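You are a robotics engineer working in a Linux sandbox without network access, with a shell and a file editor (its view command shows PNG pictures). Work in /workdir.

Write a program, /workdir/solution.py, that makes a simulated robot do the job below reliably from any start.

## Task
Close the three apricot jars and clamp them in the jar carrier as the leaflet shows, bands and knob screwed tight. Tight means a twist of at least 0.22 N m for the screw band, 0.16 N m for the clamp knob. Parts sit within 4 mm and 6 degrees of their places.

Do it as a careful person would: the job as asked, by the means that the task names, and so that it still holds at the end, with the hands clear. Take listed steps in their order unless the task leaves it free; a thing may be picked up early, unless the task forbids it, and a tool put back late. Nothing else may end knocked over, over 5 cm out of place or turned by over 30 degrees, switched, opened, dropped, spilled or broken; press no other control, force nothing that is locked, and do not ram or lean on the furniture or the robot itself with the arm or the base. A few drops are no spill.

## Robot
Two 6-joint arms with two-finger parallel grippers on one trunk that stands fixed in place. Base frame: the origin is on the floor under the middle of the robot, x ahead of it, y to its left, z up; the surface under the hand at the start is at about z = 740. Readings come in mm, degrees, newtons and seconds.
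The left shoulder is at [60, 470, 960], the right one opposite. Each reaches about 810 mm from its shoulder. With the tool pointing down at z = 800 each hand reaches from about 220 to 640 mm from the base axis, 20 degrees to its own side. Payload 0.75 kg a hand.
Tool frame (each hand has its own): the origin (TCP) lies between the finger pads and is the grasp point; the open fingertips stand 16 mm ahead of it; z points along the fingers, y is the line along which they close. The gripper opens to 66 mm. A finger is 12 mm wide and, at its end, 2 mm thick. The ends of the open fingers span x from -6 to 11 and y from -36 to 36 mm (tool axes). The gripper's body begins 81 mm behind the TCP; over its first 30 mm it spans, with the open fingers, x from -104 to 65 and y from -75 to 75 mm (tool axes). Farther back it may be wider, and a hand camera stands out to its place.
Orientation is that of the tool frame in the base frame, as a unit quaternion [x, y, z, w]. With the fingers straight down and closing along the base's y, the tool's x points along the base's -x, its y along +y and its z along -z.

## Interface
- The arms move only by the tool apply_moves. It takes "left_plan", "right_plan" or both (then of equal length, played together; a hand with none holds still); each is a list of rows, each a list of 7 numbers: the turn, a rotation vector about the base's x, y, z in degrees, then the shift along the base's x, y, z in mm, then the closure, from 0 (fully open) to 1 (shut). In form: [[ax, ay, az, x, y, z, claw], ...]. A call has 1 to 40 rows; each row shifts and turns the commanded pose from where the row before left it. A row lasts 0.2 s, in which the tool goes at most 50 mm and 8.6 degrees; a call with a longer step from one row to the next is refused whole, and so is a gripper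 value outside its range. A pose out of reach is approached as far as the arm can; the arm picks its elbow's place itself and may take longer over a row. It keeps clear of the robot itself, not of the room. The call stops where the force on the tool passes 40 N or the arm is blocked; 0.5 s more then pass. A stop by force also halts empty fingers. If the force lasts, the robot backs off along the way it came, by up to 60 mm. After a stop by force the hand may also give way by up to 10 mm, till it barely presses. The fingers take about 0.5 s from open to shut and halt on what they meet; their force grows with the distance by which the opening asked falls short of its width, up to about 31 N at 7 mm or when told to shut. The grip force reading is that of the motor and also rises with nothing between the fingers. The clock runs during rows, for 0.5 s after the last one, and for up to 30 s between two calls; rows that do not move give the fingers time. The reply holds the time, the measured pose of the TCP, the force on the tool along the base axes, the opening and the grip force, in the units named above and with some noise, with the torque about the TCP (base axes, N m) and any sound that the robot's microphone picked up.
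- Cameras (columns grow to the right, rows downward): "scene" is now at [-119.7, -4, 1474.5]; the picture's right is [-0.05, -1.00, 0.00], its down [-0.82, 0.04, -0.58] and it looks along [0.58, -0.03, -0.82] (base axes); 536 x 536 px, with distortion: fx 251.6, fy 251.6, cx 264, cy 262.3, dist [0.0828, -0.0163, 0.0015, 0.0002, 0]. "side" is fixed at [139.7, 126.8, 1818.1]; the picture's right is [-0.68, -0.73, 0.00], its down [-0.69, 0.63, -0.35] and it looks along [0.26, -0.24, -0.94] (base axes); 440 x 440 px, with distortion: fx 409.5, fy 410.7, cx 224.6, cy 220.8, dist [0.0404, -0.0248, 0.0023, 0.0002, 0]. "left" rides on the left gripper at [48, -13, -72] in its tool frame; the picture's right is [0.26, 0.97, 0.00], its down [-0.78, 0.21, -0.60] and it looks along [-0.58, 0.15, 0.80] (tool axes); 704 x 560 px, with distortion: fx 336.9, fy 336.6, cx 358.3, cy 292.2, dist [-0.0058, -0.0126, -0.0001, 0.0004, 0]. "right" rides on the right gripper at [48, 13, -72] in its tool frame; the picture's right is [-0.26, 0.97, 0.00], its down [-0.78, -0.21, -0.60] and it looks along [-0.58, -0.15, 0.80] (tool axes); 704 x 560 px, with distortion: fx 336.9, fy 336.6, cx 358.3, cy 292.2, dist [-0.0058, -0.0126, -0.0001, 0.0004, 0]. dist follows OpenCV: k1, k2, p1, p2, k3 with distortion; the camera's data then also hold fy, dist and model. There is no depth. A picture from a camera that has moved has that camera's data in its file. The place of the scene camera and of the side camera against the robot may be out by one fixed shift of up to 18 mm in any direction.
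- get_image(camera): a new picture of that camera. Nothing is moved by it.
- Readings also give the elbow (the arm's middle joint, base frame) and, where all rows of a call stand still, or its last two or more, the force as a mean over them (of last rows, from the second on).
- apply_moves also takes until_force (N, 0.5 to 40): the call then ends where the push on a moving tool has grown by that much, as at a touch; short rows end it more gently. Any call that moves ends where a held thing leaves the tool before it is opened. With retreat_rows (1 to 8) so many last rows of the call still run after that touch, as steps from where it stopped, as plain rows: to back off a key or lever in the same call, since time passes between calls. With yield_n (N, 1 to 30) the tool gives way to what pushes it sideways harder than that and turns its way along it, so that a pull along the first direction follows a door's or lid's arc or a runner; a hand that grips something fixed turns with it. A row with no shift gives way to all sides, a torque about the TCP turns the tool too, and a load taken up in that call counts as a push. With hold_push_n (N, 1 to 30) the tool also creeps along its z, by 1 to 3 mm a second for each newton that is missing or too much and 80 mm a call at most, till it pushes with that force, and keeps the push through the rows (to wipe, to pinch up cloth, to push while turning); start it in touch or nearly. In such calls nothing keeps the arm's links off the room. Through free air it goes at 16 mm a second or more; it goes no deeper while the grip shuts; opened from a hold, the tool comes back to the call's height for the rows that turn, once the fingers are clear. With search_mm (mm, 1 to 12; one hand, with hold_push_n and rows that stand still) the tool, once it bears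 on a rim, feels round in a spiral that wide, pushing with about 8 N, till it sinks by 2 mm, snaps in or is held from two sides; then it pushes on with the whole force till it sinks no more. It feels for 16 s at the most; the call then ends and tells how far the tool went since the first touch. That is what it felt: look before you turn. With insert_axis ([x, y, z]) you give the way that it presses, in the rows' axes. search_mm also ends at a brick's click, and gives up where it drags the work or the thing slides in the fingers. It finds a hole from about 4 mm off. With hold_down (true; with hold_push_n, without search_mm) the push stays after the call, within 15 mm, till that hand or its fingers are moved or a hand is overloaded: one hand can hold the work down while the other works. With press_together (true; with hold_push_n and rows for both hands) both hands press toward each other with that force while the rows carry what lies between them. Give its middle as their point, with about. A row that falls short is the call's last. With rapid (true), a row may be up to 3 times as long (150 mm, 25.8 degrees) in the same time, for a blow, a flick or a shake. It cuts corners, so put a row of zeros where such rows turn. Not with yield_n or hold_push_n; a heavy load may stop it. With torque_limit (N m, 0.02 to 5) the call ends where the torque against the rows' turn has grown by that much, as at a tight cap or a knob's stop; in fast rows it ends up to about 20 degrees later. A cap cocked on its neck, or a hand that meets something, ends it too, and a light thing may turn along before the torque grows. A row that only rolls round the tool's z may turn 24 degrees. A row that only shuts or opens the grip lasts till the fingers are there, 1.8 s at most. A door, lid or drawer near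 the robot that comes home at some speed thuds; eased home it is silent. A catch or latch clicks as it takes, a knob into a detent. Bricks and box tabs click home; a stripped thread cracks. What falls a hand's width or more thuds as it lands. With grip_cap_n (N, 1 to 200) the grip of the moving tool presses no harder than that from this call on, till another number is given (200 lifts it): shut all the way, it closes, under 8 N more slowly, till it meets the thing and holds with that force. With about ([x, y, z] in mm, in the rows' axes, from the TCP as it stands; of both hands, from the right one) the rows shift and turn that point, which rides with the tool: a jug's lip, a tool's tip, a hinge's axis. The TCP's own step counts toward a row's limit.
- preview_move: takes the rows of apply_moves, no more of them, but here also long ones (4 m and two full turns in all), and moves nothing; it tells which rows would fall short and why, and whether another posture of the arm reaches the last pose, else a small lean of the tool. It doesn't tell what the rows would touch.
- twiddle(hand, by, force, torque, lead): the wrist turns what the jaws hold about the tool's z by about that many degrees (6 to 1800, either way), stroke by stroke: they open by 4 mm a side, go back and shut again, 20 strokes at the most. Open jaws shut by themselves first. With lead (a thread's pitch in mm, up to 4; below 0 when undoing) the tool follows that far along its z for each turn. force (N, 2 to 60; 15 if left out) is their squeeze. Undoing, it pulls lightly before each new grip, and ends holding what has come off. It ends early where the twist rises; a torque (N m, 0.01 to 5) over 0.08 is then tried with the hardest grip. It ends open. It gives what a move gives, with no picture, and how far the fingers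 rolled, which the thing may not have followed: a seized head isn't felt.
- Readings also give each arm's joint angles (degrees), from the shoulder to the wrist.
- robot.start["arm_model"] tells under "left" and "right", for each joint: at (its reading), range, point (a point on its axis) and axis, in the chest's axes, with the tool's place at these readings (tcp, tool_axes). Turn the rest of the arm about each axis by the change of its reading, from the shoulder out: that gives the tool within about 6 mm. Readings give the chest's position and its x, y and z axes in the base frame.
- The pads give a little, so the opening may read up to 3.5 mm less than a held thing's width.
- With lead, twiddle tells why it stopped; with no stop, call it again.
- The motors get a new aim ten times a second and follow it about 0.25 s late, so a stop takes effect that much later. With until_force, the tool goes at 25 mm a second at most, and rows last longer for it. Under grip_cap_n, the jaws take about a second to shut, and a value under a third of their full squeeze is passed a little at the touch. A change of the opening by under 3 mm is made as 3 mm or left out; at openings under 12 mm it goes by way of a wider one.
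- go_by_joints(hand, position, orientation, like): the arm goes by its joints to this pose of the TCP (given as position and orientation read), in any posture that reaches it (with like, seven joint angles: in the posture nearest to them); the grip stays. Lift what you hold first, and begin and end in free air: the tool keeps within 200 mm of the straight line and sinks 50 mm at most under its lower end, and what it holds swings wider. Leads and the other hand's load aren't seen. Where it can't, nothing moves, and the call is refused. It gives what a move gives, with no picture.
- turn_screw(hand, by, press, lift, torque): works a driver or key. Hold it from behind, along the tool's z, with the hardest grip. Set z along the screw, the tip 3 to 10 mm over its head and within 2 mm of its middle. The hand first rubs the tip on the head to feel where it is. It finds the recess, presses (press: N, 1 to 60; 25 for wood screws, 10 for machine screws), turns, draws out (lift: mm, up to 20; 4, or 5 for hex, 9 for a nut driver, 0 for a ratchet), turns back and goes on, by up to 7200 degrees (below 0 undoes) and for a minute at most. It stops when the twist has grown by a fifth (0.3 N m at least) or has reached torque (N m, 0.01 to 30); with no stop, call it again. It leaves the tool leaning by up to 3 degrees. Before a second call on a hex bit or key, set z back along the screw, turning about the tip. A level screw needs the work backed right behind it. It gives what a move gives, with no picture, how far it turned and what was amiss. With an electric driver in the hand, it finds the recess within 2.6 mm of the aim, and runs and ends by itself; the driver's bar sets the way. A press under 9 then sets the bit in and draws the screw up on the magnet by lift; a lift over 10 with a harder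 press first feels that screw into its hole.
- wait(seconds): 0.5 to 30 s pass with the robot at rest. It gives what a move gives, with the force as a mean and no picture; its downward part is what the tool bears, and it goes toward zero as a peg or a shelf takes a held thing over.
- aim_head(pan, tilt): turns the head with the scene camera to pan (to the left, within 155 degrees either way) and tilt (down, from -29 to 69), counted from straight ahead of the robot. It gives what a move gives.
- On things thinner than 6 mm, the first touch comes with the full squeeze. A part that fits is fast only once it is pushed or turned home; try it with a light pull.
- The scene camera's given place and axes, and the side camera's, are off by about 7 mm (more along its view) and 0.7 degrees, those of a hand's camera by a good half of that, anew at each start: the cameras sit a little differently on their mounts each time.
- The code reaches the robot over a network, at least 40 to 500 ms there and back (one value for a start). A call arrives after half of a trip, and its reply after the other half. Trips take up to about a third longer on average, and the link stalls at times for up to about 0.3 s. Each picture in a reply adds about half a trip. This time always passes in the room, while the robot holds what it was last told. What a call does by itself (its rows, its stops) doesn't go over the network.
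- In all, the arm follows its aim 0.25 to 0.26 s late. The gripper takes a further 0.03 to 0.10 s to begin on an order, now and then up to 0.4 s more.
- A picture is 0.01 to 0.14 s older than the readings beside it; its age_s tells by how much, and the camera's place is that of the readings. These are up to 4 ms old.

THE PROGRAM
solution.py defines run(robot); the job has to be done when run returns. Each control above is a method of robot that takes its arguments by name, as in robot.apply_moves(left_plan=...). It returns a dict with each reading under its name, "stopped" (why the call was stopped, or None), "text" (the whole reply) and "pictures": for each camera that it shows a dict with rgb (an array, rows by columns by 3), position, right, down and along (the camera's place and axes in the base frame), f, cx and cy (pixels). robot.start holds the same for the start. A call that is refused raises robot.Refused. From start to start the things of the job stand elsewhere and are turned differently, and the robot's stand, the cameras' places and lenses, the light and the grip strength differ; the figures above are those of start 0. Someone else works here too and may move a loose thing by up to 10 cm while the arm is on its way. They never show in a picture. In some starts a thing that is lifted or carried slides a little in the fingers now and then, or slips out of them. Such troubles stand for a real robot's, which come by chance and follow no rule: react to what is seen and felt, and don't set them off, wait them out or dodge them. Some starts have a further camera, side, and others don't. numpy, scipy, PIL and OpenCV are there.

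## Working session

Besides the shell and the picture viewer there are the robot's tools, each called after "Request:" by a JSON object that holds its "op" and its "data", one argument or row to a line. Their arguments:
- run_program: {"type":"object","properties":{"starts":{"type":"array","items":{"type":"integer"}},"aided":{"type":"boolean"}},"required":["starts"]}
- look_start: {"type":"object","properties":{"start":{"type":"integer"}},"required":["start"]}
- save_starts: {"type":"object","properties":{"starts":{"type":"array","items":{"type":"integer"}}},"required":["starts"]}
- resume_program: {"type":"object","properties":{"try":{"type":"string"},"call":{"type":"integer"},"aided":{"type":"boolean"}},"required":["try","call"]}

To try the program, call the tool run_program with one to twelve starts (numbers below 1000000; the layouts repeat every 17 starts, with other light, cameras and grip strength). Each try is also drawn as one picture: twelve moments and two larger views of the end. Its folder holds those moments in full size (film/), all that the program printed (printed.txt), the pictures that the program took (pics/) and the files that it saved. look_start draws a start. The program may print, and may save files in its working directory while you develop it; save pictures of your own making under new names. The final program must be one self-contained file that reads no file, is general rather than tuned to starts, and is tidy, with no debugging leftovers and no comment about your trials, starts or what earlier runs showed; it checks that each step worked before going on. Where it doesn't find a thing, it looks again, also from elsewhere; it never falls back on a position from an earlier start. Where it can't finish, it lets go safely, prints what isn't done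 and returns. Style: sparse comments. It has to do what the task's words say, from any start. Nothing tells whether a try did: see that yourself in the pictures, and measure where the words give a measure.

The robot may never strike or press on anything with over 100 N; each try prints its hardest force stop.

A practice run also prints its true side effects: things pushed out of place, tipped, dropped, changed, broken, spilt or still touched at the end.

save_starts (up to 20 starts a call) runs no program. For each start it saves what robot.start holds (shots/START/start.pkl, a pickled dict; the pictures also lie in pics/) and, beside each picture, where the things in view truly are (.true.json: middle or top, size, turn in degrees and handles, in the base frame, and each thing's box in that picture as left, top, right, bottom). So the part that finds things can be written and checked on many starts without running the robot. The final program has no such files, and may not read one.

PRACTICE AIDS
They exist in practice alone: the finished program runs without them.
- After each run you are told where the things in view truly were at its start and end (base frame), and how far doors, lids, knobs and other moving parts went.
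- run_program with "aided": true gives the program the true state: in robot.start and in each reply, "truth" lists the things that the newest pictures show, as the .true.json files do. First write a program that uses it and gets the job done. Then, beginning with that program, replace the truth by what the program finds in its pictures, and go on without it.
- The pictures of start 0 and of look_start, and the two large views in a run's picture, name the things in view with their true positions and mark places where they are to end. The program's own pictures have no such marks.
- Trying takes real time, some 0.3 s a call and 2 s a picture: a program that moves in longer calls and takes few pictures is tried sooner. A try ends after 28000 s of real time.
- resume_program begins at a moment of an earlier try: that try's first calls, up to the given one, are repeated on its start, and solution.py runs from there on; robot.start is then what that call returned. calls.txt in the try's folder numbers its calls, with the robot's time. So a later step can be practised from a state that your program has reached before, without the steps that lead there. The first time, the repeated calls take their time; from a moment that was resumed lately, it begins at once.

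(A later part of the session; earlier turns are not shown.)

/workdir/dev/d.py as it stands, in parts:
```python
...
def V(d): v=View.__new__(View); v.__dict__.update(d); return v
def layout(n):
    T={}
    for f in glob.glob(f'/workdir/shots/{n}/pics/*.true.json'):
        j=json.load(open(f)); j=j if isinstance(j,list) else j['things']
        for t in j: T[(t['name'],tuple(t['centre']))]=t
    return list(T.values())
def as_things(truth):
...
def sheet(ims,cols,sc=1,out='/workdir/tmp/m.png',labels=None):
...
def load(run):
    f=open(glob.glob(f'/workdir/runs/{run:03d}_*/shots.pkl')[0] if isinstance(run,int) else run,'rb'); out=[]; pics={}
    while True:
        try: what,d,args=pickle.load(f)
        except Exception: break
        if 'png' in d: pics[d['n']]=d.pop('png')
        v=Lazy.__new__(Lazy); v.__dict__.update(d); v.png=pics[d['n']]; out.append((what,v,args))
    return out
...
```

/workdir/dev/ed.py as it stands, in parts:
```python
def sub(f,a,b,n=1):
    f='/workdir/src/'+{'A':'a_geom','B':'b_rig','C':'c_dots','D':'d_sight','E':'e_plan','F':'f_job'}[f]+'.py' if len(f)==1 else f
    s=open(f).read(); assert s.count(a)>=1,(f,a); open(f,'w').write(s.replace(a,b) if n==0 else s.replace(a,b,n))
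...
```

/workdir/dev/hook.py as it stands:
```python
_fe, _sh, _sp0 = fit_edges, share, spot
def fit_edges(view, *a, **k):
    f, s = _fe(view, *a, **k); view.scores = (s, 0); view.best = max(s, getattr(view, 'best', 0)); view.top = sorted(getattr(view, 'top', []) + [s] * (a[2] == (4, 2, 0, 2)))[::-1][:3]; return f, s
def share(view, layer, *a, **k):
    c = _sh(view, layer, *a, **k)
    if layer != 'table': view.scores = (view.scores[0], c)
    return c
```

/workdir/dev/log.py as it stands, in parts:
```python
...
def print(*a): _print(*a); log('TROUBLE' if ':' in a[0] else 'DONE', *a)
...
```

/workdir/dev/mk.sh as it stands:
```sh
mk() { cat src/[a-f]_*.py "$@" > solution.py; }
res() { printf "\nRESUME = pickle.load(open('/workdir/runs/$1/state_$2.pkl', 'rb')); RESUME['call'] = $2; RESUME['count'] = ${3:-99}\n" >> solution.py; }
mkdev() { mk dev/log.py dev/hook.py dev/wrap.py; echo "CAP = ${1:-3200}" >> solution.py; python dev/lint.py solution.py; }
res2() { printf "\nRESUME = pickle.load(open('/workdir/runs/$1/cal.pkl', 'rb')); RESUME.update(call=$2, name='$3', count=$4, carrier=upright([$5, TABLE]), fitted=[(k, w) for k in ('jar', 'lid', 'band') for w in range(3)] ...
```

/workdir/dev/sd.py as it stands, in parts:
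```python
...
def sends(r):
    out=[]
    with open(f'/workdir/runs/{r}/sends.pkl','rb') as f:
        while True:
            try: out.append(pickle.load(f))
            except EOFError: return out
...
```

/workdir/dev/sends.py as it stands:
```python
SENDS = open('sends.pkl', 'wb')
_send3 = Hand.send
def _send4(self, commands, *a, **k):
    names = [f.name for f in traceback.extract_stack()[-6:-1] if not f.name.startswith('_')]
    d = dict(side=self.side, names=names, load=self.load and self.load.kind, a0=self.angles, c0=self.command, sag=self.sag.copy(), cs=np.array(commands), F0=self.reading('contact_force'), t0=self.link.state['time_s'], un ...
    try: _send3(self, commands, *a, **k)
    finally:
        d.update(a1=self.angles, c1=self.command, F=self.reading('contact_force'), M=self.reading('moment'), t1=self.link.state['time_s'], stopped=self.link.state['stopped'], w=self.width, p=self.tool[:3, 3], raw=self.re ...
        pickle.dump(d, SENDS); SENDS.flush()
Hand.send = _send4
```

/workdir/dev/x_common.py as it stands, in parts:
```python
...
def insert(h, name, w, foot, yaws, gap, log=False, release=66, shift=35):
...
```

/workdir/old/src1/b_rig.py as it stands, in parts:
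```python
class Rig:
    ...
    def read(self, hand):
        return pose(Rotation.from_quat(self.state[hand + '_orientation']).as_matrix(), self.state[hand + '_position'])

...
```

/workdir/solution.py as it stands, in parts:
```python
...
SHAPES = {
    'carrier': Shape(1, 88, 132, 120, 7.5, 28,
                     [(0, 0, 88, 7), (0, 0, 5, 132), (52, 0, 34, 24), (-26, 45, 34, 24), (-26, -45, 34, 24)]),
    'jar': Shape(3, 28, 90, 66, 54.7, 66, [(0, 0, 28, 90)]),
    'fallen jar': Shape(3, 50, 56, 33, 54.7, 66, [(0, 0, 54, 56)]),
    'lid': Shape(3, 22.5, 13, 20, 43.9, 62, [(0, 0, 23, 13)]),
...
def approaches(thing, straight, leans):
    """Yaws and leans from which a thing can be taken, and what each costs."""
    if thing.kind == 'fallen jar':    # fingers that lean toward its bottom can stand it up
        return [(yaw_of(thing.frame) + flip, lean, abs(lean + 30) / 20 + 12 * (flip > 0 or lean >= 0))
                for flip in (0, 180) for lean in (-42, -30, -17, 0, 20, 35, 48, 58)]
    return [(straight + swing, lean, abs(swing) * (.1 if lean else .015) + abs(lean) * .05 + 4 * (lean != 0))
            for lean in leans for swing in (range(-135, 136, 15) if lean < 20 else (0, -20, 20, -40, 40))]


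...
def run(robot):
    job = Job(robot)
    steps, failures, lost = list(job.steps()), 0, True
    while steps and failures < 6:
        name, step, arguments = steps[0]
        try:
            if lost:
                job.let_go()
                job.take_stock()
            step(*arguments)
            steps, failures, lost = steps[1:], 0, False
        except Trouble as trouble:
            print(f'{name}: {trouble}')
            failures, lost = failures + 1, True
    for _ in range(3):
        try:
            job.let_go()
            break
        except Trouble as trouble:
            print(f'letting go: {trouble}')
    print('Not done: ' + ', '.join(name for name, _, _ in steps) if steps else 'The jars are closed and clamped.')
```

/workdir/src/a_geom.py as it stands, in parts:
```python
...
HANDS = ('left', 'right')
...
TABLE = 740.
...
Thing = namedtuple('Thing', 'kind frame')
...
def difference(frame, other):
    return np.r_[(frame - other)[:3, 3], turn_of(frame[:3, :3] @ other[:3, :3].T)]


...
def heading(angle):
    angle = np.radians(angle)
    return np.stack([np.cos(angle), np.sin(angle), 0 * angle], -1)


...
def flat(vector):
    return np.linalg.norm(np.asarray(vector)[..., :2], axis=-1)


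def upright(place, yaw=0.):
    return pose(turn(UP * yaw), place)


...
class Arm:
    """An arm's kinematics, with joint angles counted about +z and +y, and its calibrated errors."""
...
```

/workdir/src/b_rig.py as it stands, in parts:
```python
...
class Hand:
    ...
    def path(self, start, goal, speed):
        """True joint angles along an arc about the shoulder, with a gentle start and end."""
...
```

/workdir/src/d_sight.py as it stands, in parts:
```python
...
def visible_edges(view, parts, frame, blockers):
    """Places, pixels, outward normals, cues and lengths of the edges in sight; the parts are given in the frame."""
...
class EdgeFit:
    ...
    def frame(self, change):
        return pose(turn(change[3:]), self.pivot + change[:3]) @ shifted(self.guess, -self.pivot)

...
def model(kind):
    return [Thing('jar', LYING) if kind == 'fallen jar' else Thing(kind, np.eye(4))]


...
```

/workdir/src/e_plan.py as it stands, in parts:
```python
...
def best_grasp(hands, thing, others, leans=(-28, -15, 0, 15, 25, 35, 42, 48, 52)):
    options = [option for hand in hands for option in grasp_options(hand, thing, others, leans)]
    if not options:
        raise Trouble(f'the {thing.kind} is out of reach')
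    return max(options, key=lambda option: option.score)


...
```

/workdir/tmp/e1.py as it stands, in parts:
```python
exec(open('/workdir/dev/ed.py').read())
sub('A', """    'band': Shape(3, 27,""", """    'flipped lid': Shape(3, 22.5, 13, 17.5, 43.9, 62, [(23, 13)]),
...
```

Request:
{"op": "run_program", "data": {
  "starts": [138,139,140,141,142,143,144,145,146,147,148,149]
}}

```text
start 138: the program ran to its end; ended at 2130 s after 1077 calls; force stops 0; side effects: none; picture: runs/071_start138/film.png
truly, at the start (base frame, mm): jar carrier middle [322.0, -8.0, 806.0], turned -107.0 degrees; apricot jar middle [558.0, 253.0, 785.0], turned -51.0 degrees; sealing lid middle [456.0, -439.0, 746.0], turned 53.0 degrees; apricot jar middle [416.0, 312.0, 785.0], turned -140.0 degrees; sealing lid middle [655.0, -175.0, 746.0], turned -157.0 degrees; apricot jar middle [520.0, 368.0, 785.0], turned -161.0 degrees; sealing lid middle [302.0, -317.0, 746.0], turned -44.0 degrees; clamp star middle [592.0, 21.0, 748.0], turned 115.0 degrees; screw band middle [539.0, -178.0, 750.0], turned 121.0 degrees; screw band middle [724.0, -322.0, 750.0], turned 127.0 degrees; screw band middle [457.0, -276.0, 750.0], turned -89.0 degrees; clamp knob middle [661.0, -418.0, 754.0], turned -81.0 degrees
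truly, at the end (base frame, mm): jar carrier middle [302.0, 1.0, 806.0], turned -90.0 degrees; apricot jar middle [276.0, -43.0, 793.0], turned -152.0 degrees; sealing lid middle [276.0, 45.0, 838.0], turned 162.0 degrees; apricot jar middle [353.0, 1.0, 793.0], turned -123.0 degrees; sealing lid middle [277.0, -42.0, 838.0], turned -134.0 degrees; apricot jar middle [276.0, 45.0, 793.0], turned 147.0 degrees; sealing lid middle [353.0, 1.0, 838.0], turned -84.0 degrees; clamp star middle [294.0, 15.0, 856.0], turned 30.0 degrees; screw band middle [276.0, 45.0, 838.0], turned 78.0 degrees; screw band middle [276.0, -43.0, 838.0], turned 46.0 degrees; screw band middle [353.0, 1.0, 838.0], turned 105.0 degrees; clamp knob middle [302.0, 1.0, 879.0], turned -16.0 degrees
setting on jar 1: the jar is not held as it should be
setting on jar 3: the left arm was stopped in row 7 (left hand): the held thing left the tool
The jars are closed and clamped.

start 139: the program ran to its end; ended at 2190 s after 1004 calls; force stops 0; side effects: none; picture: runs/071_start139/film.png
truly, at the start (base frame, mm): jar carrier middle [569.0, -83.0, 806.0], turned -79.0 degrees; apricot jar middle [475.0, 392.0, 785.0], turned -178.0 degrees; sealing lid middle [412.0, -369.0, 746.0], turned -148.0 degrees; apricot jar middle [459.0, 229.0, 785.0], turned -84.0 degrees; sealing lid middle [311.0, -141.0, 746.0], turned 60.0 degrees; apricot jar middle [295.0, -38.0, 785.0], turned -41.0 degrees; sealing lid middle [569.0, -285.0, 746.0], turned 6.0 degrees; clamp star middle [610.0, 176.0, 748.0], turned -87.0 degrees; screw band middle [683.0, -356.0, 750.0], turned 54.0 degrees; screw band middle [398.0, -6.0, 750.0], turned 162.0 degrees; screw band middle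 [595.0, -430.0, 750.0], turned -95.0 degrees; clamp knob middle [560.0, -224.0, 754.0], turned 177.0 degrees
truly, at the end (base frame, mm): jar carrier middle [303.0, -3.0, 806.0], turned -90.0 degrees; apricot jar middle [354.0, -4.0, 793.0], turned 180.0 degrees; sealing lid middle [355.0, -4.0, 838.0], turned -176.0 degrees; apricot jar middle [277.0, -47.0, 793.0], turned -179.0 degrees; sealing lid middle [278.0, 41.0, 838.0], turned 108.0 degrees; apricot jar middle [277.0, 41.0, 793.0], turned 12.0 degrees; sealing lid middle [276.0, -47.0, 838.0], turned 42.0 degrees; clamp star middle [318.0, -2.0, 856.0], turned -89.0 degrees; screw band middle [277.0, -47.0, 838.0], turned -30.0 degrees; screw band middle [354.0, -4.0, 838.0], turned -34.0 degrees; screw band middle [277.0, 41.0, 838.0], turned -114.0 degrees; clamp knob middle [303.0, -3.0, 879.0], turned 173.0 degrees
The jars are closed and clamped.

start 140: the program ran to its end; ended at 1908 s after 948 calls; force stops 0; side effects: none; picture: runs/071_start140/film.png
truly, at the start (base frame, mm): jar carrier middle [517.0, -49.0, 806.0], turned -90.0 degrees; apricot jar middle [354.0, 79.0, 785.0], turned 174.0 degrees; sealing lid middle [539.0, -216.0, 746.0], turned -152.0 degrees; apricot jar middle [397.0, 437.0, 785.0], turned -177.0 degrees; sealing lid middle [266.0, -298.0, 746.0], turned -37.0 degrees; apricot jar middle [389.0, 290.0, 785.0], turned 22.0 degrees; sealing lid middle [628.0, -343.0, 746.0], turned 10.0 degrees; clamp star middle [602.0, 182.0, 748.0], turned -118.0 degrees; screw band middle [363.0, -265.0, 750.0], turned 88.0 degrees; screw band middle [334.0, -4.0, 750.0], turned -178.0 degrees; screw band middle [443.0, -279.0, 750.0], turned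 -67.0 degrees; clamp knob middle [552.0, -417.0, 754.0], turned -14.0 degrees
truly, at the end (base frame, mm): jar carrier middle [307.0, 0.0, 806.0], turned -90.0 degrees; apricot jar middle [282.0, -44.0, 793.0], turned 100.0 degrees; sealing lid middle [282.0, 44.0, 838.0], turned -65.0 degrees; apricot jar middle [359.0, -1.0, 793.0], turned -177.0 degrees; sealing lid middle [360.0, -1.0, 838.0], turned -83.0 degrees; apricot jar middle [281.0, 44.0, 793.0], turned -14.0 degrees; sealing lid middle [282.0, -43.0, 838.0], turned 54.0 degrees; clamp star middle [298.0, -14.0, 856.0], turned 151.0 degrees; screw band middle [281.0, 44.0, 838.0], turned 41.0 degrees; screw band middle [359.0, -1.0, 838.0], turned -11.0 degrees; screw band middle [282.0, -44.0, 838.0], turned -168.0 degrees; clamp knob middle [307.0, 0.0, 879.0], turned 54.0 degrees
The jars are closed and clamped.

start 141: the program ran to its end; ended at 1721 s after 948 calls; force stops 0; side effects: none; picture: runs/071_start141/film.png
truly, at the start (base frame, mm): jar carrier middle [577.0, 112.0, 806.0], turned 66.0 degrees; apricot jar middle [337.0, 467.0, 785.0], turned -132.0 degrees; sealing lid middle [450.0, -72.0, 746.0], turned -22.0 degrees; apricot jar middle [367.0, 336.0, 785.0], turned 13.0 degrees; sealing lid middle [393.0, 185.0, 746.0], turned 74.0 degrees; apricot jar middle [283.0, 122.0, 785.0], turned 30.0 degrees; sealing lid middle [515.0, -342.0, 746.0], turned -110.0 degrees; clamp star middle [607.0, 500.0, 748.0], turned -122.0 degrees; screw band middle [608.0, -271.0, 750.0], turned 3.0 degrees; screw band middle [437.0, -222.0, 750.0], turned 125.0 degrees; screw band middle [287.0, -252.0, 750.0], turned -164.0 degrees; clamp knob middle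 [608.0, -58.0, 754.0], turned -127.0 degrees
truly, at the end (base frame, mm): jar carrier middle [304.0, -3.0, 806.0], turned 30.0 degrees; apricot jar middle [355.0, -3.0, 793.0], turned -134.0 degrees; sealing lid middle [280.0, -46.0, 838.0], turned 17.0 degrees; apricot jar middle [279.0, 42.0, 793.0], turned -21.0 degrees; sealing lid middle [356.0, -2.0, 838.0], turned 112.0 degrees; apricot jar middle [279.0, -47.0, 793.0], turned -39.0 degrees; sealing lid middle [279.0, 42.0, 838.0], turned -4.0 degrees; clamp star middle [296.0, -16.0, 856.0], turned 149.0 degrees; screw band middle [279.0, -47.0, 838.0], turned -90.0 degrees; screw band middle [279.0, 42.0, 838.0], turned 86.0 degrees; screw band middle [355.0, -3.0, 838.0], turned 21.0 degrees; clamp knob middle [304.0, -3.0, 879.0], turned -87.0 degrees
The jars are closed and clamped.

start 142: the program ran to its end; ended at 1748 s after 1014 calls; force stops 0; side effects: none; picture: runs/071_start142/film.png
truly, at the start (base frame, mm): jar carrier middle [561.0, 22.0, 806.0], turned 5.0 degrees; apricot jar middle [366.0, -20.0, 785.0], turned 44.0 degrees; sealing lid middle [458.0, -175.0, 746.0], turned -53.0 degrees; apricot jar middle [322.0, 296.0, 785.0], turned -109.0 degrees; sealing lid middle [601.0, -405.0, 746.0], turned 178.0 degrees; apricot jar middle [323.0, 117.0, 785.0], turned 144.0 degrees; sealing lid middle [500.0, -384.0, 746.0], turned -14.0 degrees; clamp star middle [563.0, 255.0, 748.0], turned 174.0 degrees; screw band middle [455.0, -299.0, 750.0], turned 158.0 degrees; screw band middle [574.0, -334.0, 750.0], turned -1.0 degrees; screw band middle [697.0, -123.0, 750.0], turned -162.0 degrees; clamp knob middle [548.0, -189.0, 754.0], turned 81.0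 degrees
truly, at the end (base frame, mm): jar carrier middle [300.0, 1.0, 806.0], turned 31.0 degrees; apricot jar middle [351.0, 1.0, 793.0], turned -16.0 degrees; sealing lid middle [274.0, 44.0, 838.0], turned 21.0 degrees; apricot jar middle [274.0, 45.0, 793.0], turned -145.0 degrees; sealing lid middle [276.0, -44.0, 838.0], turned -140.0 degrees; apricot jar middle [275.0, -44.0, 793.0], turned 29.0 degrees; sealing lid middle [352.0, 0.0, 838.0], turned -30.0 degrees; clamp star middle [292.0, -13.0, 856.0], turned 151.0 degrees; screw band middle [351.0, 1.0, 838.0], turned -1.0 degrees; screw band middle [274.0, 45.0, 838.0], turned -31.0 degrees; screw band middle [275.0, -44.0, 838.0], turned 42.0 degrees; clamp knob middle [300.0, 1.0, 879.0], turned 126.0 degrees
The jars are closed and clamped.

start 143: the program ran to its end; ended at 1729 s after 1017 calls; force stops 0; side effects: none; picture: runs/071_start143/film.png
truly, at the start (base frame, mm): jar carrier middle [373.0, 74.0, 806.0], turned -170.0 degrees; apricot jar middle [584.0, -99.0, 785.0], turned 145.0 degrees; sealing lid middle [364.0, -316.0, 746.0], turned -46.0 degrees; apricot jar middle [520.0, 427.0, 785.0], turned -141.0 degrees; sealing lid middle [505.0, -258.0, 746.0], turned 54.0 degrees; apricot jar middle [401.0, 225.0, 785.0], turned 77.0 degrees; sealing lid middle [523.0, -476.0, 746.0], turned -85.0 degrees; clamp star middle [650.0, 139.0, 748.0], turned -177.0 degrees; screw band middle [389.0, -95.0, 750.0], turned 171.0 degrees; screw band middle [636.0, -243.0, 750.0], turned 153.0 degrees; screw band middle [529.0, -386.0, 750.0], turned 160.0 degrees; clamp knob middle [315.0, -166.0, 754.0], turned 117.0 degrees
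truly, at the end (base frame, mm): jar carrier middle [306.0, -1.0, 806.0], turned 150.0 degrees; apricot jar middle [281.0, -45.0, 793.0], turned 163.0 degrees; sealing lid middle [357.0, -1.0, 838.0], turned -79.0 degrees; apricot jar middle [281.0, 44.0, 793.0], turned 163.0 degrees; sealing lid middle [281.0, -45.0, 838.0], turned 83.0 degrees; apricot jar middle [357.0, -1.0, 793.0], turned 108.0 degrees; sealing lid middle [280.0, 44.0, 838.0], turned 38.0 degrees; clamp star middle [298.0, -15.0, 856.0], turned 150.0 degrees; screw band middle [357.0, -1.0, 838.0], turned 4.0 degrees; screw band middle [281.0, -45.0, 838.0], turned 52.0 degrees; screw band middle [281.0, 44.0, 838.0], turned 140.0 degrees; clamp knob middle [306.0, -1.0, 879.0], turned 135.0 degrees
The jars are closed and clamped.

start 144: the program ran to its end; ended at 596 s after 379 calls; force stops 0; side effects: none; picture: runs/071_start144/film.png
truly, at the start (base frame, mm): jar carrier middle [593.0, 33.0, 806.0], turned -142.0 degrees; apricot jar middle [314.0, 398.0, 785.0], turned -154.0 degrees; sealing lid middle [428.0, -4.0, 746.0], turned 1.0 degrees; apricot jar middle [489.0, 201.0, 785.0], turned -90.0 degrees; sealing lid middle [414.0, 86.0, 746.0], turned 103.0 degrees; apricot jar middle [422.0, 407.0, 785.0], turned 135.0 degrees; sealing lid middle [400.0, -127.0, 746.0], turned 38.0 degrees; clamp star middle [641.0, 268.0, 748.0], turned -180.0 degrees; screw band middle [611.0, -371.0, 750.0], turned 139.0 degrees; screw band middle [503.0, -281.0, 750.0], turned 162.0 degrees; screw band middle [587.0, -274.0, 750.0], turned -175.0 degrees; clamp knob middle [415.0, -269.0, 754.0], turned -139.0 degrees
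truly, at the end (base frame, mm): jar carrier middle [659.0, 39.0, 806.0], turned -140.0 degrees; apricot jar middle [314.0, 398.0, 785.0], turned -154.0 degrees; sealing lid middle [296.0, -271.0, 747.0], turned -10.0 degrees; apricot jar middle [457.0, 247.0, 785.0], turned -87.0 degrees; sealing lid middle [414.0, 86.0, 746.0], turned 103.0 degrees; apricot jar middle [422.0, 407.0, 785.0], turned 135.0 degrees; sealing lid middle [400.0, -127.0, 746.0], turned 38.0 degrees; clamp star middle [641.0, 268.0, 748.0], turned -180.0 degrees; screw band middle [611.0, -371.0, 750.0], turned 139.0 degrees; screw band middle [503.0, -281.0, 750.0], turned 162.0 degrees; screw band middle [587.0, -274.0, 750.0], turned -175.0 degrees; clamp knob middle [415.0, -269.0, 754.0], turned -139.0 degrees
setting up the carrier: the carrier is out of reach
setting up the carrier: the carrier is out of reach
setting up the carrier: the carrier is out of reach
setting up the carrier: the carrier is out of reach
setting up the carrier: the carrier is out of reach
setting up the carrier: the carrier is out of reach
Not done: setting up the carrier, setting on jar 1, setting on jar 2, setting on jar 3, setting on lid 1, setting on lid 2, setting on lid 3, setting on band 1, setting on band 2, setting on band 3, tightening band 1, tightening band 2, tightening band 3, setting on the star, setting on the knob, tightening the knob

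start 145: the program ran to its end; ended at 1936 s after 1014 calls; force stops 0; side effects: none; picture: runs/071_start145/film.png
truly, at the start (base frame, mm): jar carrier middle [411.0, -68.0, 806.0], turned -27.0 degrees; apricot jar middle [353.0, 124.0, 785.0], turned -165.0 degrees; sealing lid middle [350.0, -298.0, 746.0], turned 171.0 degrees; apricot jar middle [479.0, 254.0, 785.0], turned -126.0 degrees; sealing lid middle [607.0, -121.0, 746.0], turned -73.0 degrees; apricot jar middle [636.0, 367.0, 785.0], turned -74.0 degrees; sealing lid middle [693.0, -230.0, 746.0], turned -155.0 degrees; clamp star middle [662.0, 127.0, 748.0], turned 89.0 degrees; screw band middle [623.0, -334.0, 750.0], turned -109.0 degrees; screw band middle [515.0, -360.0, 750.0], turned -29.0 degrees; screw band middle [626.0, -455.0, 750.0], turned 89.0 degrees; clamp knob middle [506.0, -228.0, 754.0], turned -112.0 degrees
truly, at the end (base frame, mm): jar carrier middle [301.0, 2.0, 806.0], turned 31.0 degrees; apricot jar middle [353.0, 3.0, 793.0], turned -120.0 degrees; sealing lid middle [353.0, 3.0, 838.0], turned 137.0 degrees; apricot jar middle [276.0, 47.0, 793.0], turned -166.0 degrees; sealing lid middle [276.0, 47.0, 838.0], turned 8.0 degrees; apricot jar middle [276.0, -42.0, 793.0], turned 170.0 degrees; sealing lid middle [277.0, -42.0, 838.0], turned -120.0 degrees; clamp star middle [292.0, 16.0, 856.0], turned 30.0 degrees; screw band middle [276.0, -42.0, 838.0], turned 162.0 degrees; screw band middle [353.0, 3.0, 838.0], turned -175.0 degrees; screw band middle [276.0, 47.0, 838.0], turned 74.0 degrees; clamp knob middle [301.0, 2.0, 879.0], turned -70.0 degrees
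The jars are closed and clamped.

start 146: the program ran to its end; ended at 2018 s after 979 calls; force stops 0; side effects: none; picture: runs/071_start146/film.png
truly, at the start (base frame, mm): jar carrier middle [477.0, -185.0, 806.0], turned 27.0 degrees; apricot jar middle [433.0, 23.0, 785.0], turned 83.0 degrees; sealing lid middle [284.0, -346.0, 746.0], turned -36.0 degrees; apricot jar middle [493.0, 243.0, 785.0], turned 31.0 degrees; sealing lid middle [605.0, -565.0, 746.0], turned -82.0 degrees; apricot jar middle [398.0, 130.0, 785.0], turned 137.0 degrees; sealing lid middle [701.0, -182.0, 746.0], turned 22.0 degrees; clamp star middle [569.0, 77.0, 748.0], turned -89.0 degrees; screw band middle [559.0, -421.0, 750.0], turned -8.0 degrees; screw band middle [296.0, -480.0, 750.0], turned -124.0 degrees; screw band middle [679.0, -380.0, 750.0], turned 179.0 degrees; clamp knob middle [726.0, -285.0, 754.0], turned 99.0 degrees
truly, at the end (base frame, mm): jar carrier middle [302.0, -2.0, 806.0], turned 31.0 degrees; apricot jar middle [353.0, -1.0, 793.0], turned 135.0 degrees; sealing lid middle [354.0, 0.0, 838.0], turned -65.0 degrees; apricot jar middle [278.0, -47.0, 793.0], turned -63.0 degrees; sealing lid middle [275.0, 43.0, 838.0], turned 43.0 degrees; apricot jar middle [275.0, 43.0, 793.0], turned 120.0 degrees; sealing lid middle [278.0, -46.0, 838.0], turned 57.0 degrees; clamp star middle [318.0, -2.0, 856.0], turned -88.0 degrees; screw band middle [275.0, 43.0, 838.0], turned -20.0 degrees; screw band middle [353.0, -1.0, 838.0], turned 107.0 degrees; screw band middle [278.0, -47.0, 838.0], turned 102.0 degrees; clamp knob middle [302.0, -2.0, 879.0], turned 152.0 degrees
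The jars are closed and clamped.

start 147: the program ran to its end; ended at 2061 s after 1050 calls; force stops 0; side effects: none; picture: runs/071_start147/film.png
truly, at the start (base frame, mm): jar carrier middle [370.0, -37.0, 806.0], turned -1.0 degrees; apricot jar middle [310.0, 117.0, 785.0], turned -105.0 degrees; sealing lid middle [572.0, -172.0, 746.0], turned 144.0 degrees; apricot jar middle [450.0, 306.0, 785.0], turned 177.0 degrees; sealing lid middle [454.0, -594.0, 746.0], turned -112.0 degrees; apricot jar middle [656.0, -72.0, 785.0], turned 136.0 degrees; sealing lid middle [651.0, -184.0, 746.0], turned 66.0 degrees; clamp star middle [579.0, 114.0, 748.0], turned -152.0 degrees; screw band middle [497.0, -261.0, 750.0], turned 29.0 degrees; screw band middle [599.0, -347.0, 750.0], turned -89.0 degrees; screw band middle [670.0, -268.0, 750.0], turned -15.0 degrees; clamp knob middle [486.0, -493.0, 754.0], turned -31.0 degrees
truly, at the end (base frame, mm): jar carrier middle [304.0, -5.0, 806.0], turned 29.0 degrees; apricot jar middle [356.0, -7.0, 793.0], turned -90.0 degrees; sealing lid middle [279.0, 39.0, 838.0], turned -123.0 degrees; apricot jar middle [279.0, 40.0, 793.0], turned 138.0 degrees; sealing lid middle [356.0, -6.0, 838.0], turned -131.0 degrees; apricot jar middle [276.0, -49.0, 793.0], turned 149.0 degrees; sealing lid middle [276.0, -50.0, 838.0], turned 84.0 degrees; clamp star middle [296.0, -19.0, 856.0], turned 151.0 degrees; screw band middle [356.0, -7.0, 838.0], turned -162.0 degrees; screw band middle [279.0, 40.0, 838.0], turned -114.0 degrees; screw band middle [276.0, -49.0, 838.0], turned -117.0 degrees; clamp knob middle [304.0, -5.0, 879.0], turned 47.0 degrees
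The jars are closed and clamped.

start 148: the program ran to its end; ended at 1681 s after 945 calls; force stops 0; side effects: none; picture: runs/071_start148/film.png
truly, at the start (base frame, mm): jar carrier middle [454.0, -11.0, 806.0], turned -87.0 degrees; apricot jar middle [409.0, 164.0, 785.0], turned 122.0 degrees; sealing lid middle [425.0, -349.0, 746.0], turned 48.0 degrees; apricot jar middle [399.0, 316.0, 785.0], turned -79.0 degrees; sealing lid middle [512.0, -163.0, 746.0], turned 47.0 degrees; apricot jar middle [469.0, 400.0, 785.0], turned 171.0 degrees; sealing lid middle [364.0, -169.0, 746.0], turned -64.0 degrees; clamp star middle [581.0, 237.0, 748.0], turned 103.0 degrees; screw band middle [671.0, -348.0, 750.0], turned -25.0 degrees; screw band middle [469.0, -248.0, 750.0], turned -111.0 degrees; screw band middle [582.0, -321.0, 750.0], turned 153.0 degrees; clamp knob middle [587.0, -238.0, 754.0], turned -166.0 degrees
truly, at the end (base frame, mm): jar carrier middle [308.0, 1.0, 806.0], turned -89.0 degrees; apricot jar middle [282.0, -43.0, 793.0], turned 33.0 degrees; sealing lid middle [359.0, 2.0, 838.0], turned 22.0 degrees; apricot jar middle [359.0, 1.0, 793.0], turned -62.0 degrees; sealing lid middle [283.0, -43.0, 838.0], turned 65.0 degrees; apricot jar middle [280.0, 47.0, 793.0], turned 117.0 degrees; sealing lid middle [280.0, 47.0, 838.0], turned 7.0 degrees; clamp star middle [299.0, 14.0, 856.0], turned 31.0 degrees; screw band middle [282.0, -43.0, 838.0], turned -112.0 degrees; screw band middle [359.0, 1.0, 838.0], turned 86.0 degrees; screw band middle [280.0, 47.0, 838.0], turned 127.0 degrees; clamp knob middle [308.0, 1.0, 879.0], turned -120.0 degrees
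The jars are closed and clamped.

start 149: the program ran to its end; ended at 1705 s after 960 calls; force stops 0; side effects: none; picture: runs/071_start149/film.png
truly, at the start (base frame, mm): jar carrier middle [574.0, 80.0, 806.0], turned -78.0 degrees; apricot jar middle [375.0, 134.0, 785.0], turned 30.0 degrees; sealing lid middle [426.0, 236.0, 746.0], turned -154.0 degrees; apricot jar middle [260.0, 304.0, 785.0], turned -6.0 degrees; sealing lid middle [652.0, -87.0, 746.0], turned -68.0 degrees; apricot jar middle [535.0, 578.0, 785.0], turned -50.0 degrees; sealing lid middle [690.0, -174.0, 746.0], turned 169.0 degrees; clamp star middle [647.0, 342.0, 748.0], turned -5.0 degrees; screw band middle [314.0, -294.0, 750.0], turned 20.0 degrees; screw band middle [546.0, -218.0, 750.0], turned -178.0 degrees; screw band middle [407.0, -92.0, 750.0], turned 99.0 degrees; clamp knob middle [536.0, -354.0, 754.0], turned -89.0 degrees
truly, at the end (base frame, mm): jar carrier middle [302.0, 4.0, 806.0], turned -90.0 degrees; apricot jar middle [276.0, 49.0, 793.0], turned 8.0 degrees; sealing lid middle [353.0, 3.0, 838.0], turned -127.0 degrees; apricot jar middle [353.0, 3.0, 793.0], turned 28.0 degrees; sealing lid middle [276.0, -41.0, 838.0], turned -46.0 degrees; apricot jar middle [276.0, -41.0, 793.0], turned 173.0 degrees; sealing lid middle [276.0, 50.0, 838.0], turned -104.0 degrees; clamp star middle [318.0, 4.0, 856.0], turned -91.0 degrees; screw band middle [353.0, 3.0, 838.0], turned -150.0 degrees; screw band middle [276.0, -41.0, 838.0], turned 81.0 degrees; screw band middle [276.0, 49.0, 838.0], turned 20.0 degrees; clamp knob middle [302.0, 4.0, 879.0], turned -78.0 degrees
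The jars are closed and clamped.
```

View /workdir/runs/071_start144/film.png

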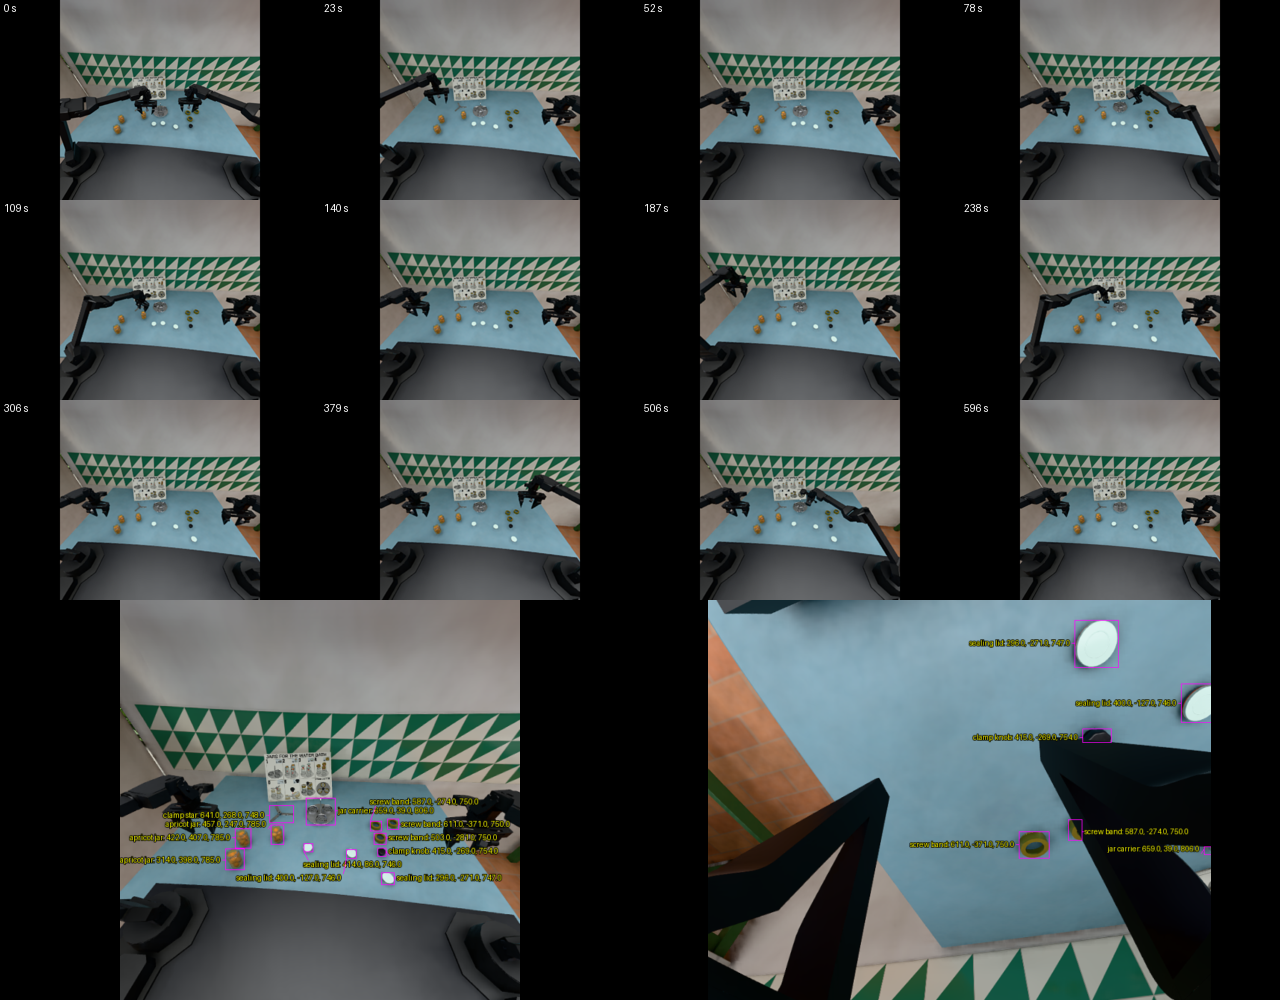

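```bash
cd /workdir; cat > dev/y4.py <<'EOF'
exec(open('/workdir/dev/d.py').read())
start=pickle.load(open('/workdir/shots/131/start.pkl','rb'))
class H: pass
hands=[]
for s in HANDS:
    h=H(); h.arm=Arm(start,s); h.side=s; hands.append(h)
a=hands[0].arm; print(a.shoulder,a.upper,a.fore,a.hand,a.low,a.high)
R={}
for kind in ('carrier','jar','fallen jar','lid','band','star','knob'):
    for r in range(600,860,5):
        try: g=best_grasp(hands[:1],Thing(kind,upright([*(a.shoulder+r*heading(-30.))[:2],TABLE],-30)),[])
        except Trouble: break
        last=r,g.lean
    R[kind]=last[0]; print(kind,last)
P={}
for n in range(17):
    for t in as_things(layout(n)): P.setdefault(t.kind,[]).append(t.frame[:2,3])
rng=np.random.default_rng(0)
for k,p in P.items():
    p=np.array(p); d=lambda q: np.minimum(*(flat(q-h.arm.shoulder[:2]) for h in hands))
    q=p[:,None]+(rng.uniform(40,100,(1,500,1))*heading(rng.uniform(0,360,(1,500)))[...,:2])
    print(k,len(p),np.sort(d(p))[-5:],'beyond',[(x,(d(q)>R[k]+x).mean().round(3)) for x in (0,20,40,60)])
EOF
python dev/y4.py
```

```text
[ 60.  470.2 959.9] 305.84371826146764 299.94222777061583 199.72776471988064 [-168. -103.    7. -168. -102. -168.] [168.  69. 173. 168. 123. 168.]
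carrier (735, 52)
jar (740, 52)
fallen jar (745, 58)
lid (735, 52)
band (735, 52)
star (735, 52)
knob (735, 52)
carrier 17 [639.3 645.3 672.2 677.9 689.4] beyond [(0, np.float64(0.012)), (20, np.float64(0.002)), (40, np.float64(0.0)), (60, np.float64(0.0))]
jar 51 [593.6 628.9 641.9 658.4 716.6] beyond [(0, np.float64(0.009)), (20, np.float64(0.005)), (40, np.float64(0.002)), (60, np.float64(0.001))]
lid 51 [696.  696.8 702.6 705.  711.9] beyond [(0, np.float64(0.037)), (20, np.float64(0.02)), (40, np.float64(0.008)), (60, np.float64(0.001))]
star 17 [615.8 630.7 668.1 703.2 707.1] beyond [(0, np.float64(0.038)), (20, np.float64(0.017)), (40, np.float64(0.006)), (60, np.float64(0.001))]
band 51 [654.5 661.3 669.3 680.3 725.3] beyond [(0, np.float64(0.02)), (20, np.float64(0.011)), (40, np.float64(0.005)), (60, np.float64(0.002))]
knob 17 [664.7 685.5 686.2 691.2 715.6] beyond [(0, np.float64(0.064)), (20, np.float64(0.036)), (40, np.float64(0.014)), (60, np.float64(0.003))]
```

```bash
cd /workdir; python - <<'EOF'
exec(open('dev/ed.py').read())
sub('E',"""    return [(straight + swing, lean, abs(swing) * (.1 if lean else .015) + abs(lean) * .05 + 4 * (lean != 0))
            for lean in leans for swing in (range(-135, 136, 15) if lean < 20 else (0, -20, 20, -40, 40))]
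""","""    ways = [(straight + swing, lean, abs(swing) * (.1 if lean else .015) + abs(lean) * .05 + 4 * (lean != 0))
            for lean in leans for swing in (range(-135, 136, 15) if lean < 20 else (0, -20, 20, -40, 40))]
    if any(leans) and SHAPES[thing.kind].grip > 60:    # a tall thing that stands far out
        ways.append((straight, 58, 35))
    return ways
""")
EOF
python dev/y4.py | sed -n 2,9p; cat > dev/y5.py <<'EOF'
exec(open('/workdir/dev/d.py').read())
start=pickle.load(open('/workdir/shots/131/start.pkl','rb'))
class H: pass
hands=[]
for s in HANDS:
    h=H(); h.arm=Arm(start,s); h.side=s; hands.append(h)
for n in range(17):
    T=as_things(layout(n))
    print(n,[(t.kind[0],(g:=best_grasp(hands,t,[o for o in T if o is not t])).lean,round(g.room)) for t in T if t.kind in('jar','carrier')])
EOF
python dev/y5.py; . dev/mk.sh; mk; python dev/lint.py solution.py; mk dev/log.py dev/hook.py dev/wrap.py dev/sends.py; sed -i 's/failures < 6/failures < 3/' solution.py; echo "STEPS = 1" >> solution.py
```

```text
carrier (760, 58)
jar (755, 58)
fallen jar (745, 58)
lid (735, 52)
band (735, 52)
star (735, 52)
knob (735, 52)
carrier 17 [639.3 645.3 672.2 677.9 689.4] beyond [(0, np.float64(0.002)), (20, np.float64(0.0)), (40, np.float64(0.0)), (60, np.float64(0.0))]
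0 [('c', 25, 118), ('j', 0, 39), ('j', 0, 76), ('j', 0, 121)]
1 [('c', 15, 122), ('j', 25, 19), ('j', 35, 15), ('j', 0, 73)]
2 [('c', 15, 87), ('j', 0, 38), ('j', 0, 32), ('j', 0, 33)]
3 [('c', 42, 122), ('j', 0, 79), ('j', 0, 72), ('j', 0, 48)]
4 [('c', 42, 131), ('j', 0, 42), ('j', 0, 63), ('j', 0, 57)]
5 [('c', 42, 140), ('j', 0, 47), ('j', 0, 47), ('j', 0, 43)]
6 [('c', 52, 92), ('j', 0, 55), ('j', 0, 83), ('j', 0, 73)]
7 [('c', 15, 95), ('j', 35, 86), ('j', 0, 141), ('j', 0, 53)]
8 [('c', 52, 64), ('j', 0, 47), ('j', 0, 76), ('j', 0, 49)]
9 [('c', 15, 147), ('j', 0, 90), ('j', 0, 90), ('j', 15, 95)]
10 [('c', 15, 160), ('j', 15, 28), ('j', 0, 60), ('j', 0, 47)]
11 [('c', 15, 111), ('j', 0, 52), ('j', 0, 122), ('j', 52, 44)]
12 [('c', 35, 135), ('j', 0, 68), ('j', 0, 23), ('j', 0, 23)]
13 [('c', 48, 78), ('j', 0, 65), ('j', 0, 28), ('j', 0, 163)]
14 [('c', 52, 53), ('j', 0, 77), ('j', 0, 72), ('j', 0, 78)]
15 [('c', 42, 126), ('j', 0, 66), ('j', 0, 28), ('j', 0, 33)]
16 [('c', 25, 116), ('j', 35, 67), ('j', 0, 83), ('j', 0, 28)]
unused {'_', 'run'}
```

Request:
{"op": "run_program", "data": {
  "starts": [144]
}}

```text
start 144: the program ran to its end; ended at 535 s after 338 calls; force stops 0; side effects: none; picture: runs/072_start144/film.png
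truly, at the start (base frame, mm): jar carrier middle [593.0, 33.0, 806.0], turned -142.0 degrees; apricot jar middle [314.0, 398.0, 785.0], turned -154.0 degrees; sealing lid middle [428.0, -4.0, 746.0], turned 1.0 degrees; apricot jar middle [489.0, 201.0, 785.0], turned -90.0 degrees; sealing lid middle [414.0, 86.0, 746.0], turned 103.0 degrees; apricot jar middle [422.0, 407.0, 785.0], turned 135.0 degrees; sealing lid middle [400.0, -127.0, 746.0], turned 38.0 degrees; clamp star middle [641.0, 268.0, 748.0], turned -180.0 degrees; screw band middle [611.0, -371.0, 750.0], turned 139.0 degrees; screw band middle [503.0, -281.0, 750.0], turned 162.0 degrees; screw band middle [587.0, -274.0, 750.0], turned -175.0 degrees; clamp knob middle [415.0, -269.0, 754.0], turned -139.0 degrees
truly, at the end (base frame, mm): jar carrier middle [303.0, 0.0, 806.0], turned 150.0 degrees; apricot jar middle [314.0, 398.0, 785.0], turned -154.0 degrees; sealing lid middle [298.0, -269.0, 747.0], turned -10.0 degrees; apricot jar middle [457.0, 248.0, 785.0], turned -87.0 degrees; sealing lid middle [341.0, 272.0, 747.0], turned 114.0 degrees; apricot jar middle [422.0, 407.0, 785.0], turned 135.0 degrees; sealing lid middle [400.0, -127.0, 746.0], turned 38.0 degrees; clamp star middle [641.0, 268.0, 748.0], turned -180.0 degrees; screw band middle [611.0, -371.0, 750.0], turned 139.0 degrees; screw band middle [503.0, -281.0, 750.0], turned 162.0 degrees; screw band middle [587.0, -274.0, 750.0], turned -175.0 degrees; clamp knob middle [415.0, -269.0, 754.0], turned -139.0 degrees
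setting up the carrier: the carrier is not where it was
The jars are closed and clamped.
```

```bash
cd /workdir; cut -c1-170 runs/072_start144/out.txt; python - <<EOF
import sys; sys.path.insert(0,'dev')
from sd import *
np.set_printoptions(precision=1,floatmode='fixed')
for d in sends('072_start144'):
    if d['load']=='carrier' and d['t1']<420: print('%.0f %s %-13s'%(d['t1'],d['side'][0],'/'.join(d['names'][-2:])[-13:]),d['p'],'F',d['F'].round().astype(int))
EOF
```

```text
49 #14 found [574.1  31. ] -56 [[61.9 43.5 35.6]]
90 #28 cal [14] [594.6  31.4] -171.8
90 #28 stock l(430,-4) l(416,85) l(401,-128) s(643,283) b(609,-372) b(505,-283) b(588,-277) j(316,397) k(415,-270) j(491,199) j(425,406)
90 #28 setting up the carrier call 67
108 #30 m jar shift/pick/grab [-0.4  0.2 -0.6  0.  -0.   0. ] [74.4 44.5]
116 #31 m jar pick [ 0.2  0.1  1.   0.2 -0.1 -0. ] [ 87. 100.]
118 #32 m jar clear/shift/put_aside [-0.  -0.  -0.1 -0.   0.   0. ] [ 89.2 100. ]
122 #33 m jar put_aside/touch_down [-0.   0.1  0.1  0.1 -0.   0. ] [ 85.4 100. ]
146 #35 m lid shift/pick/grab [-0.   0.1 -0.3  0.   0.   0. ] [91.5  0. ]
155 #36 m lid pick [-0.5  0.1 -0.1 -0.4  0.2  0. ] [100. 100.]
158 #37 m lid clear/shift/put_aside [-0.3  0.1  0.1 -0.  -1.9  0. ] [ 97.8 100. ]
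161 #38 m lid put_aside/touch_down [ 0.2 -0.   0.   0.1  1.2 -0. ] [ 97.9 100. ]
187 #40 m lid shift/pick/grab [-1.3 -1.1  0.9  0.  -0.  -0. ] [96.7  0. ]
204 #41 m lid pick [-0.6  0.5 -0.8  0.8 -0.2  0. ] [ 98.2 100. ]
208 #42 m lid clear/shift/put_aside [-0.8 -0.4  0.4  0.3 -1.1  0. ] [ 95.7 100. ]
211 #43 m lid put_aside/touch_down [ 0.6  0.3 -0.3 -0.2  1.2  0. ] [100. 100.]
234 #45 NONE carrier station_carrier/carry_carrier/grab 0.3168276217177009
234 #45 TROUBLE setting up the carrier: the carrier is not where it was
282 #59 found [595.6  31.4] -52 [[62.5 62.4 40.7]]
325 #73 cal [14, 14] [594.6  30.8] 68.1
325 #73 stock b(586,-275) b(504,-280) l(299,-270) s(643,280) l(402,-129) l(343,270) j(425,405) b(611,-370) k(415,-271) j(317,397) j(460,246)
325 #73 setting up the carrier call 219
346 #75 c station_carrier/carry_carrier/grab [-0.2  0.4  0.2 -0.1  0.   0.3] 55
440 #89 found [303.5  -4.9] 46 [[81.4 80.7 37.9]]
483 #103 cal [14, 14, 14] [303.8  -3.4] 46.0
483 #103 stock b(588,-275) l(342,272) l(401,-128) l(299,-269) s(642,283) b(503,-283) b(612,-372) j(424,407) k(415,-270) j(316,399) j(459,246)
502 #105 c station_carrier/turn_carrier/grab [-0.3 -0.1  0.6  0.2  0.3  0.1] 88
530 #106 c <lambda>/station_carrier/inspect [0.6 1.4 0.4 0.3 0.2 0.3] 90
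535 #106 DONE The jars are closed and clamped.
535 #106 end cpu 47 MB 253
360 l _carrier/move [ 508.5   99.9  860.3] F [ 12 -10  -7]
364 l rise/move     [ 505.4  102.3  962.7] F [  2  -2 -14]
369 l travel/move   [ 299.6    3.1  883.8] F [ 2 -1  0]
370 l uch_down/move [ 300.2    4.3  878.6] F [ 1 -2  0]
372 l lower/nudge   [ 300.7    3.7  877.6] F [-2  0 -1]
373 l lower/nudge   [ 301.6    4.8  875.7] F [ 0  2 -1]
375 l lower/nudge   [ 301.4    3.8  875.6] F [ 0  0  0]
377 l lower/nudge   [ 301.5    4.3  871.8] F [-1  1 -1]
378 l lower/nudge   [ 301.2    4.6  869.4] F [-1  4 -1]
380 l lower/nudge   [ 301.9    5.2  866.6] F [-2  3 -1]
381 l lower/nudge   [ 301.2    4.6  864.7] F [ 2 -1  0]
383 l lower/nudge   [ 301.1    4.9  863.1] F [-2  4  0]
385 l lower/nudge   [ 301.6    4.8  862.3] F [-2  4  2]
386 l lower/nudge   [ 301.5    4.6  862.2] F [-1  0  2]
388 l lower/nudge   [ 302.0    3.6  861.0] F [-2  3  4]
390 l lower/nudge   [ 301.8    3.5  860.5] F [-1  3 -1]
391 l lower/nudge   [ 302.0    3.3  860.2] F [-5  8  3]
392 l leave/release [ 301.6    3.0  860.3] F [ 1 -6 -6]
```

```bash
cd /workdir; cat > dev/y6.py <<'EOF'
exec(open('/workdir/dev/d.py').read())
def shots(run):
    f=open(f'/workdir/runs/{run}/shots.pkl','rb'); png={}
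    while True:
        try: what,d,args=pickle.load(f)
        except EOFError: return
        if 'png' in d: png={d['n']:d['png'],**dict(list(png.items())[:30])}
        yield what,d,args,png.get(d['n'])
def mkview(d,png):
    v=V(d); v.rgb=cv2.imdecode(png,1)[...,::-1].copy(); return v
def draw(v,frame,col=(255,0,0),im=None):
    im=v.rgb.copy() if im is None else im
    for p in visible_edges(v,model('carrier'),frame,[])[1]: cv2.circle(im,tuple(p.round().astype(int)),1,col,-1)
    return im
if __name__=='__main__':
    ims=[]
    for what,d,args,png in shots('072_start144'):
        if what=='carrier' and d['n'] in (45,75):
            v=mkview(d,png); f,s=_fe(v,model('carrier'),args[0],(4,1.5,.4,2)); print(s,difference(f,args[0])); ims+= [v.rgb,draw(v,f,(0,255,0),draw(v,args[0]))]
    sheet(ims,2)
EOF
python dev/y6.py; grep -h "c station_carrier/carry_carrier/grab\|NONE carrier station_carrier/carry" runs/06[05]*/out.txt runs/05[56]*/out.txt | awk '{print $NF}' | sort -n | tr '\n' ' '
```

```text
0.557735193041514 [-0.4  0.5  0.1 -0.1  0.   0.3]
0.5890774605813391 [-0.3  0.5  0.3 -0.2 -0.   0.3]
0.38693293574846505 57 60 60 60 63 64 64 65 66 66 66 66 67 67 67 68 69 69 69 70 70 71 71 72 72 72 72 73 73 74 75 75 75 75 76 76 76 76 76 77 77 77 77 77 77 78 78 78 80 81 81 81 82 82 82 83 84 84 85 85 86 87 87 87 87 
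```

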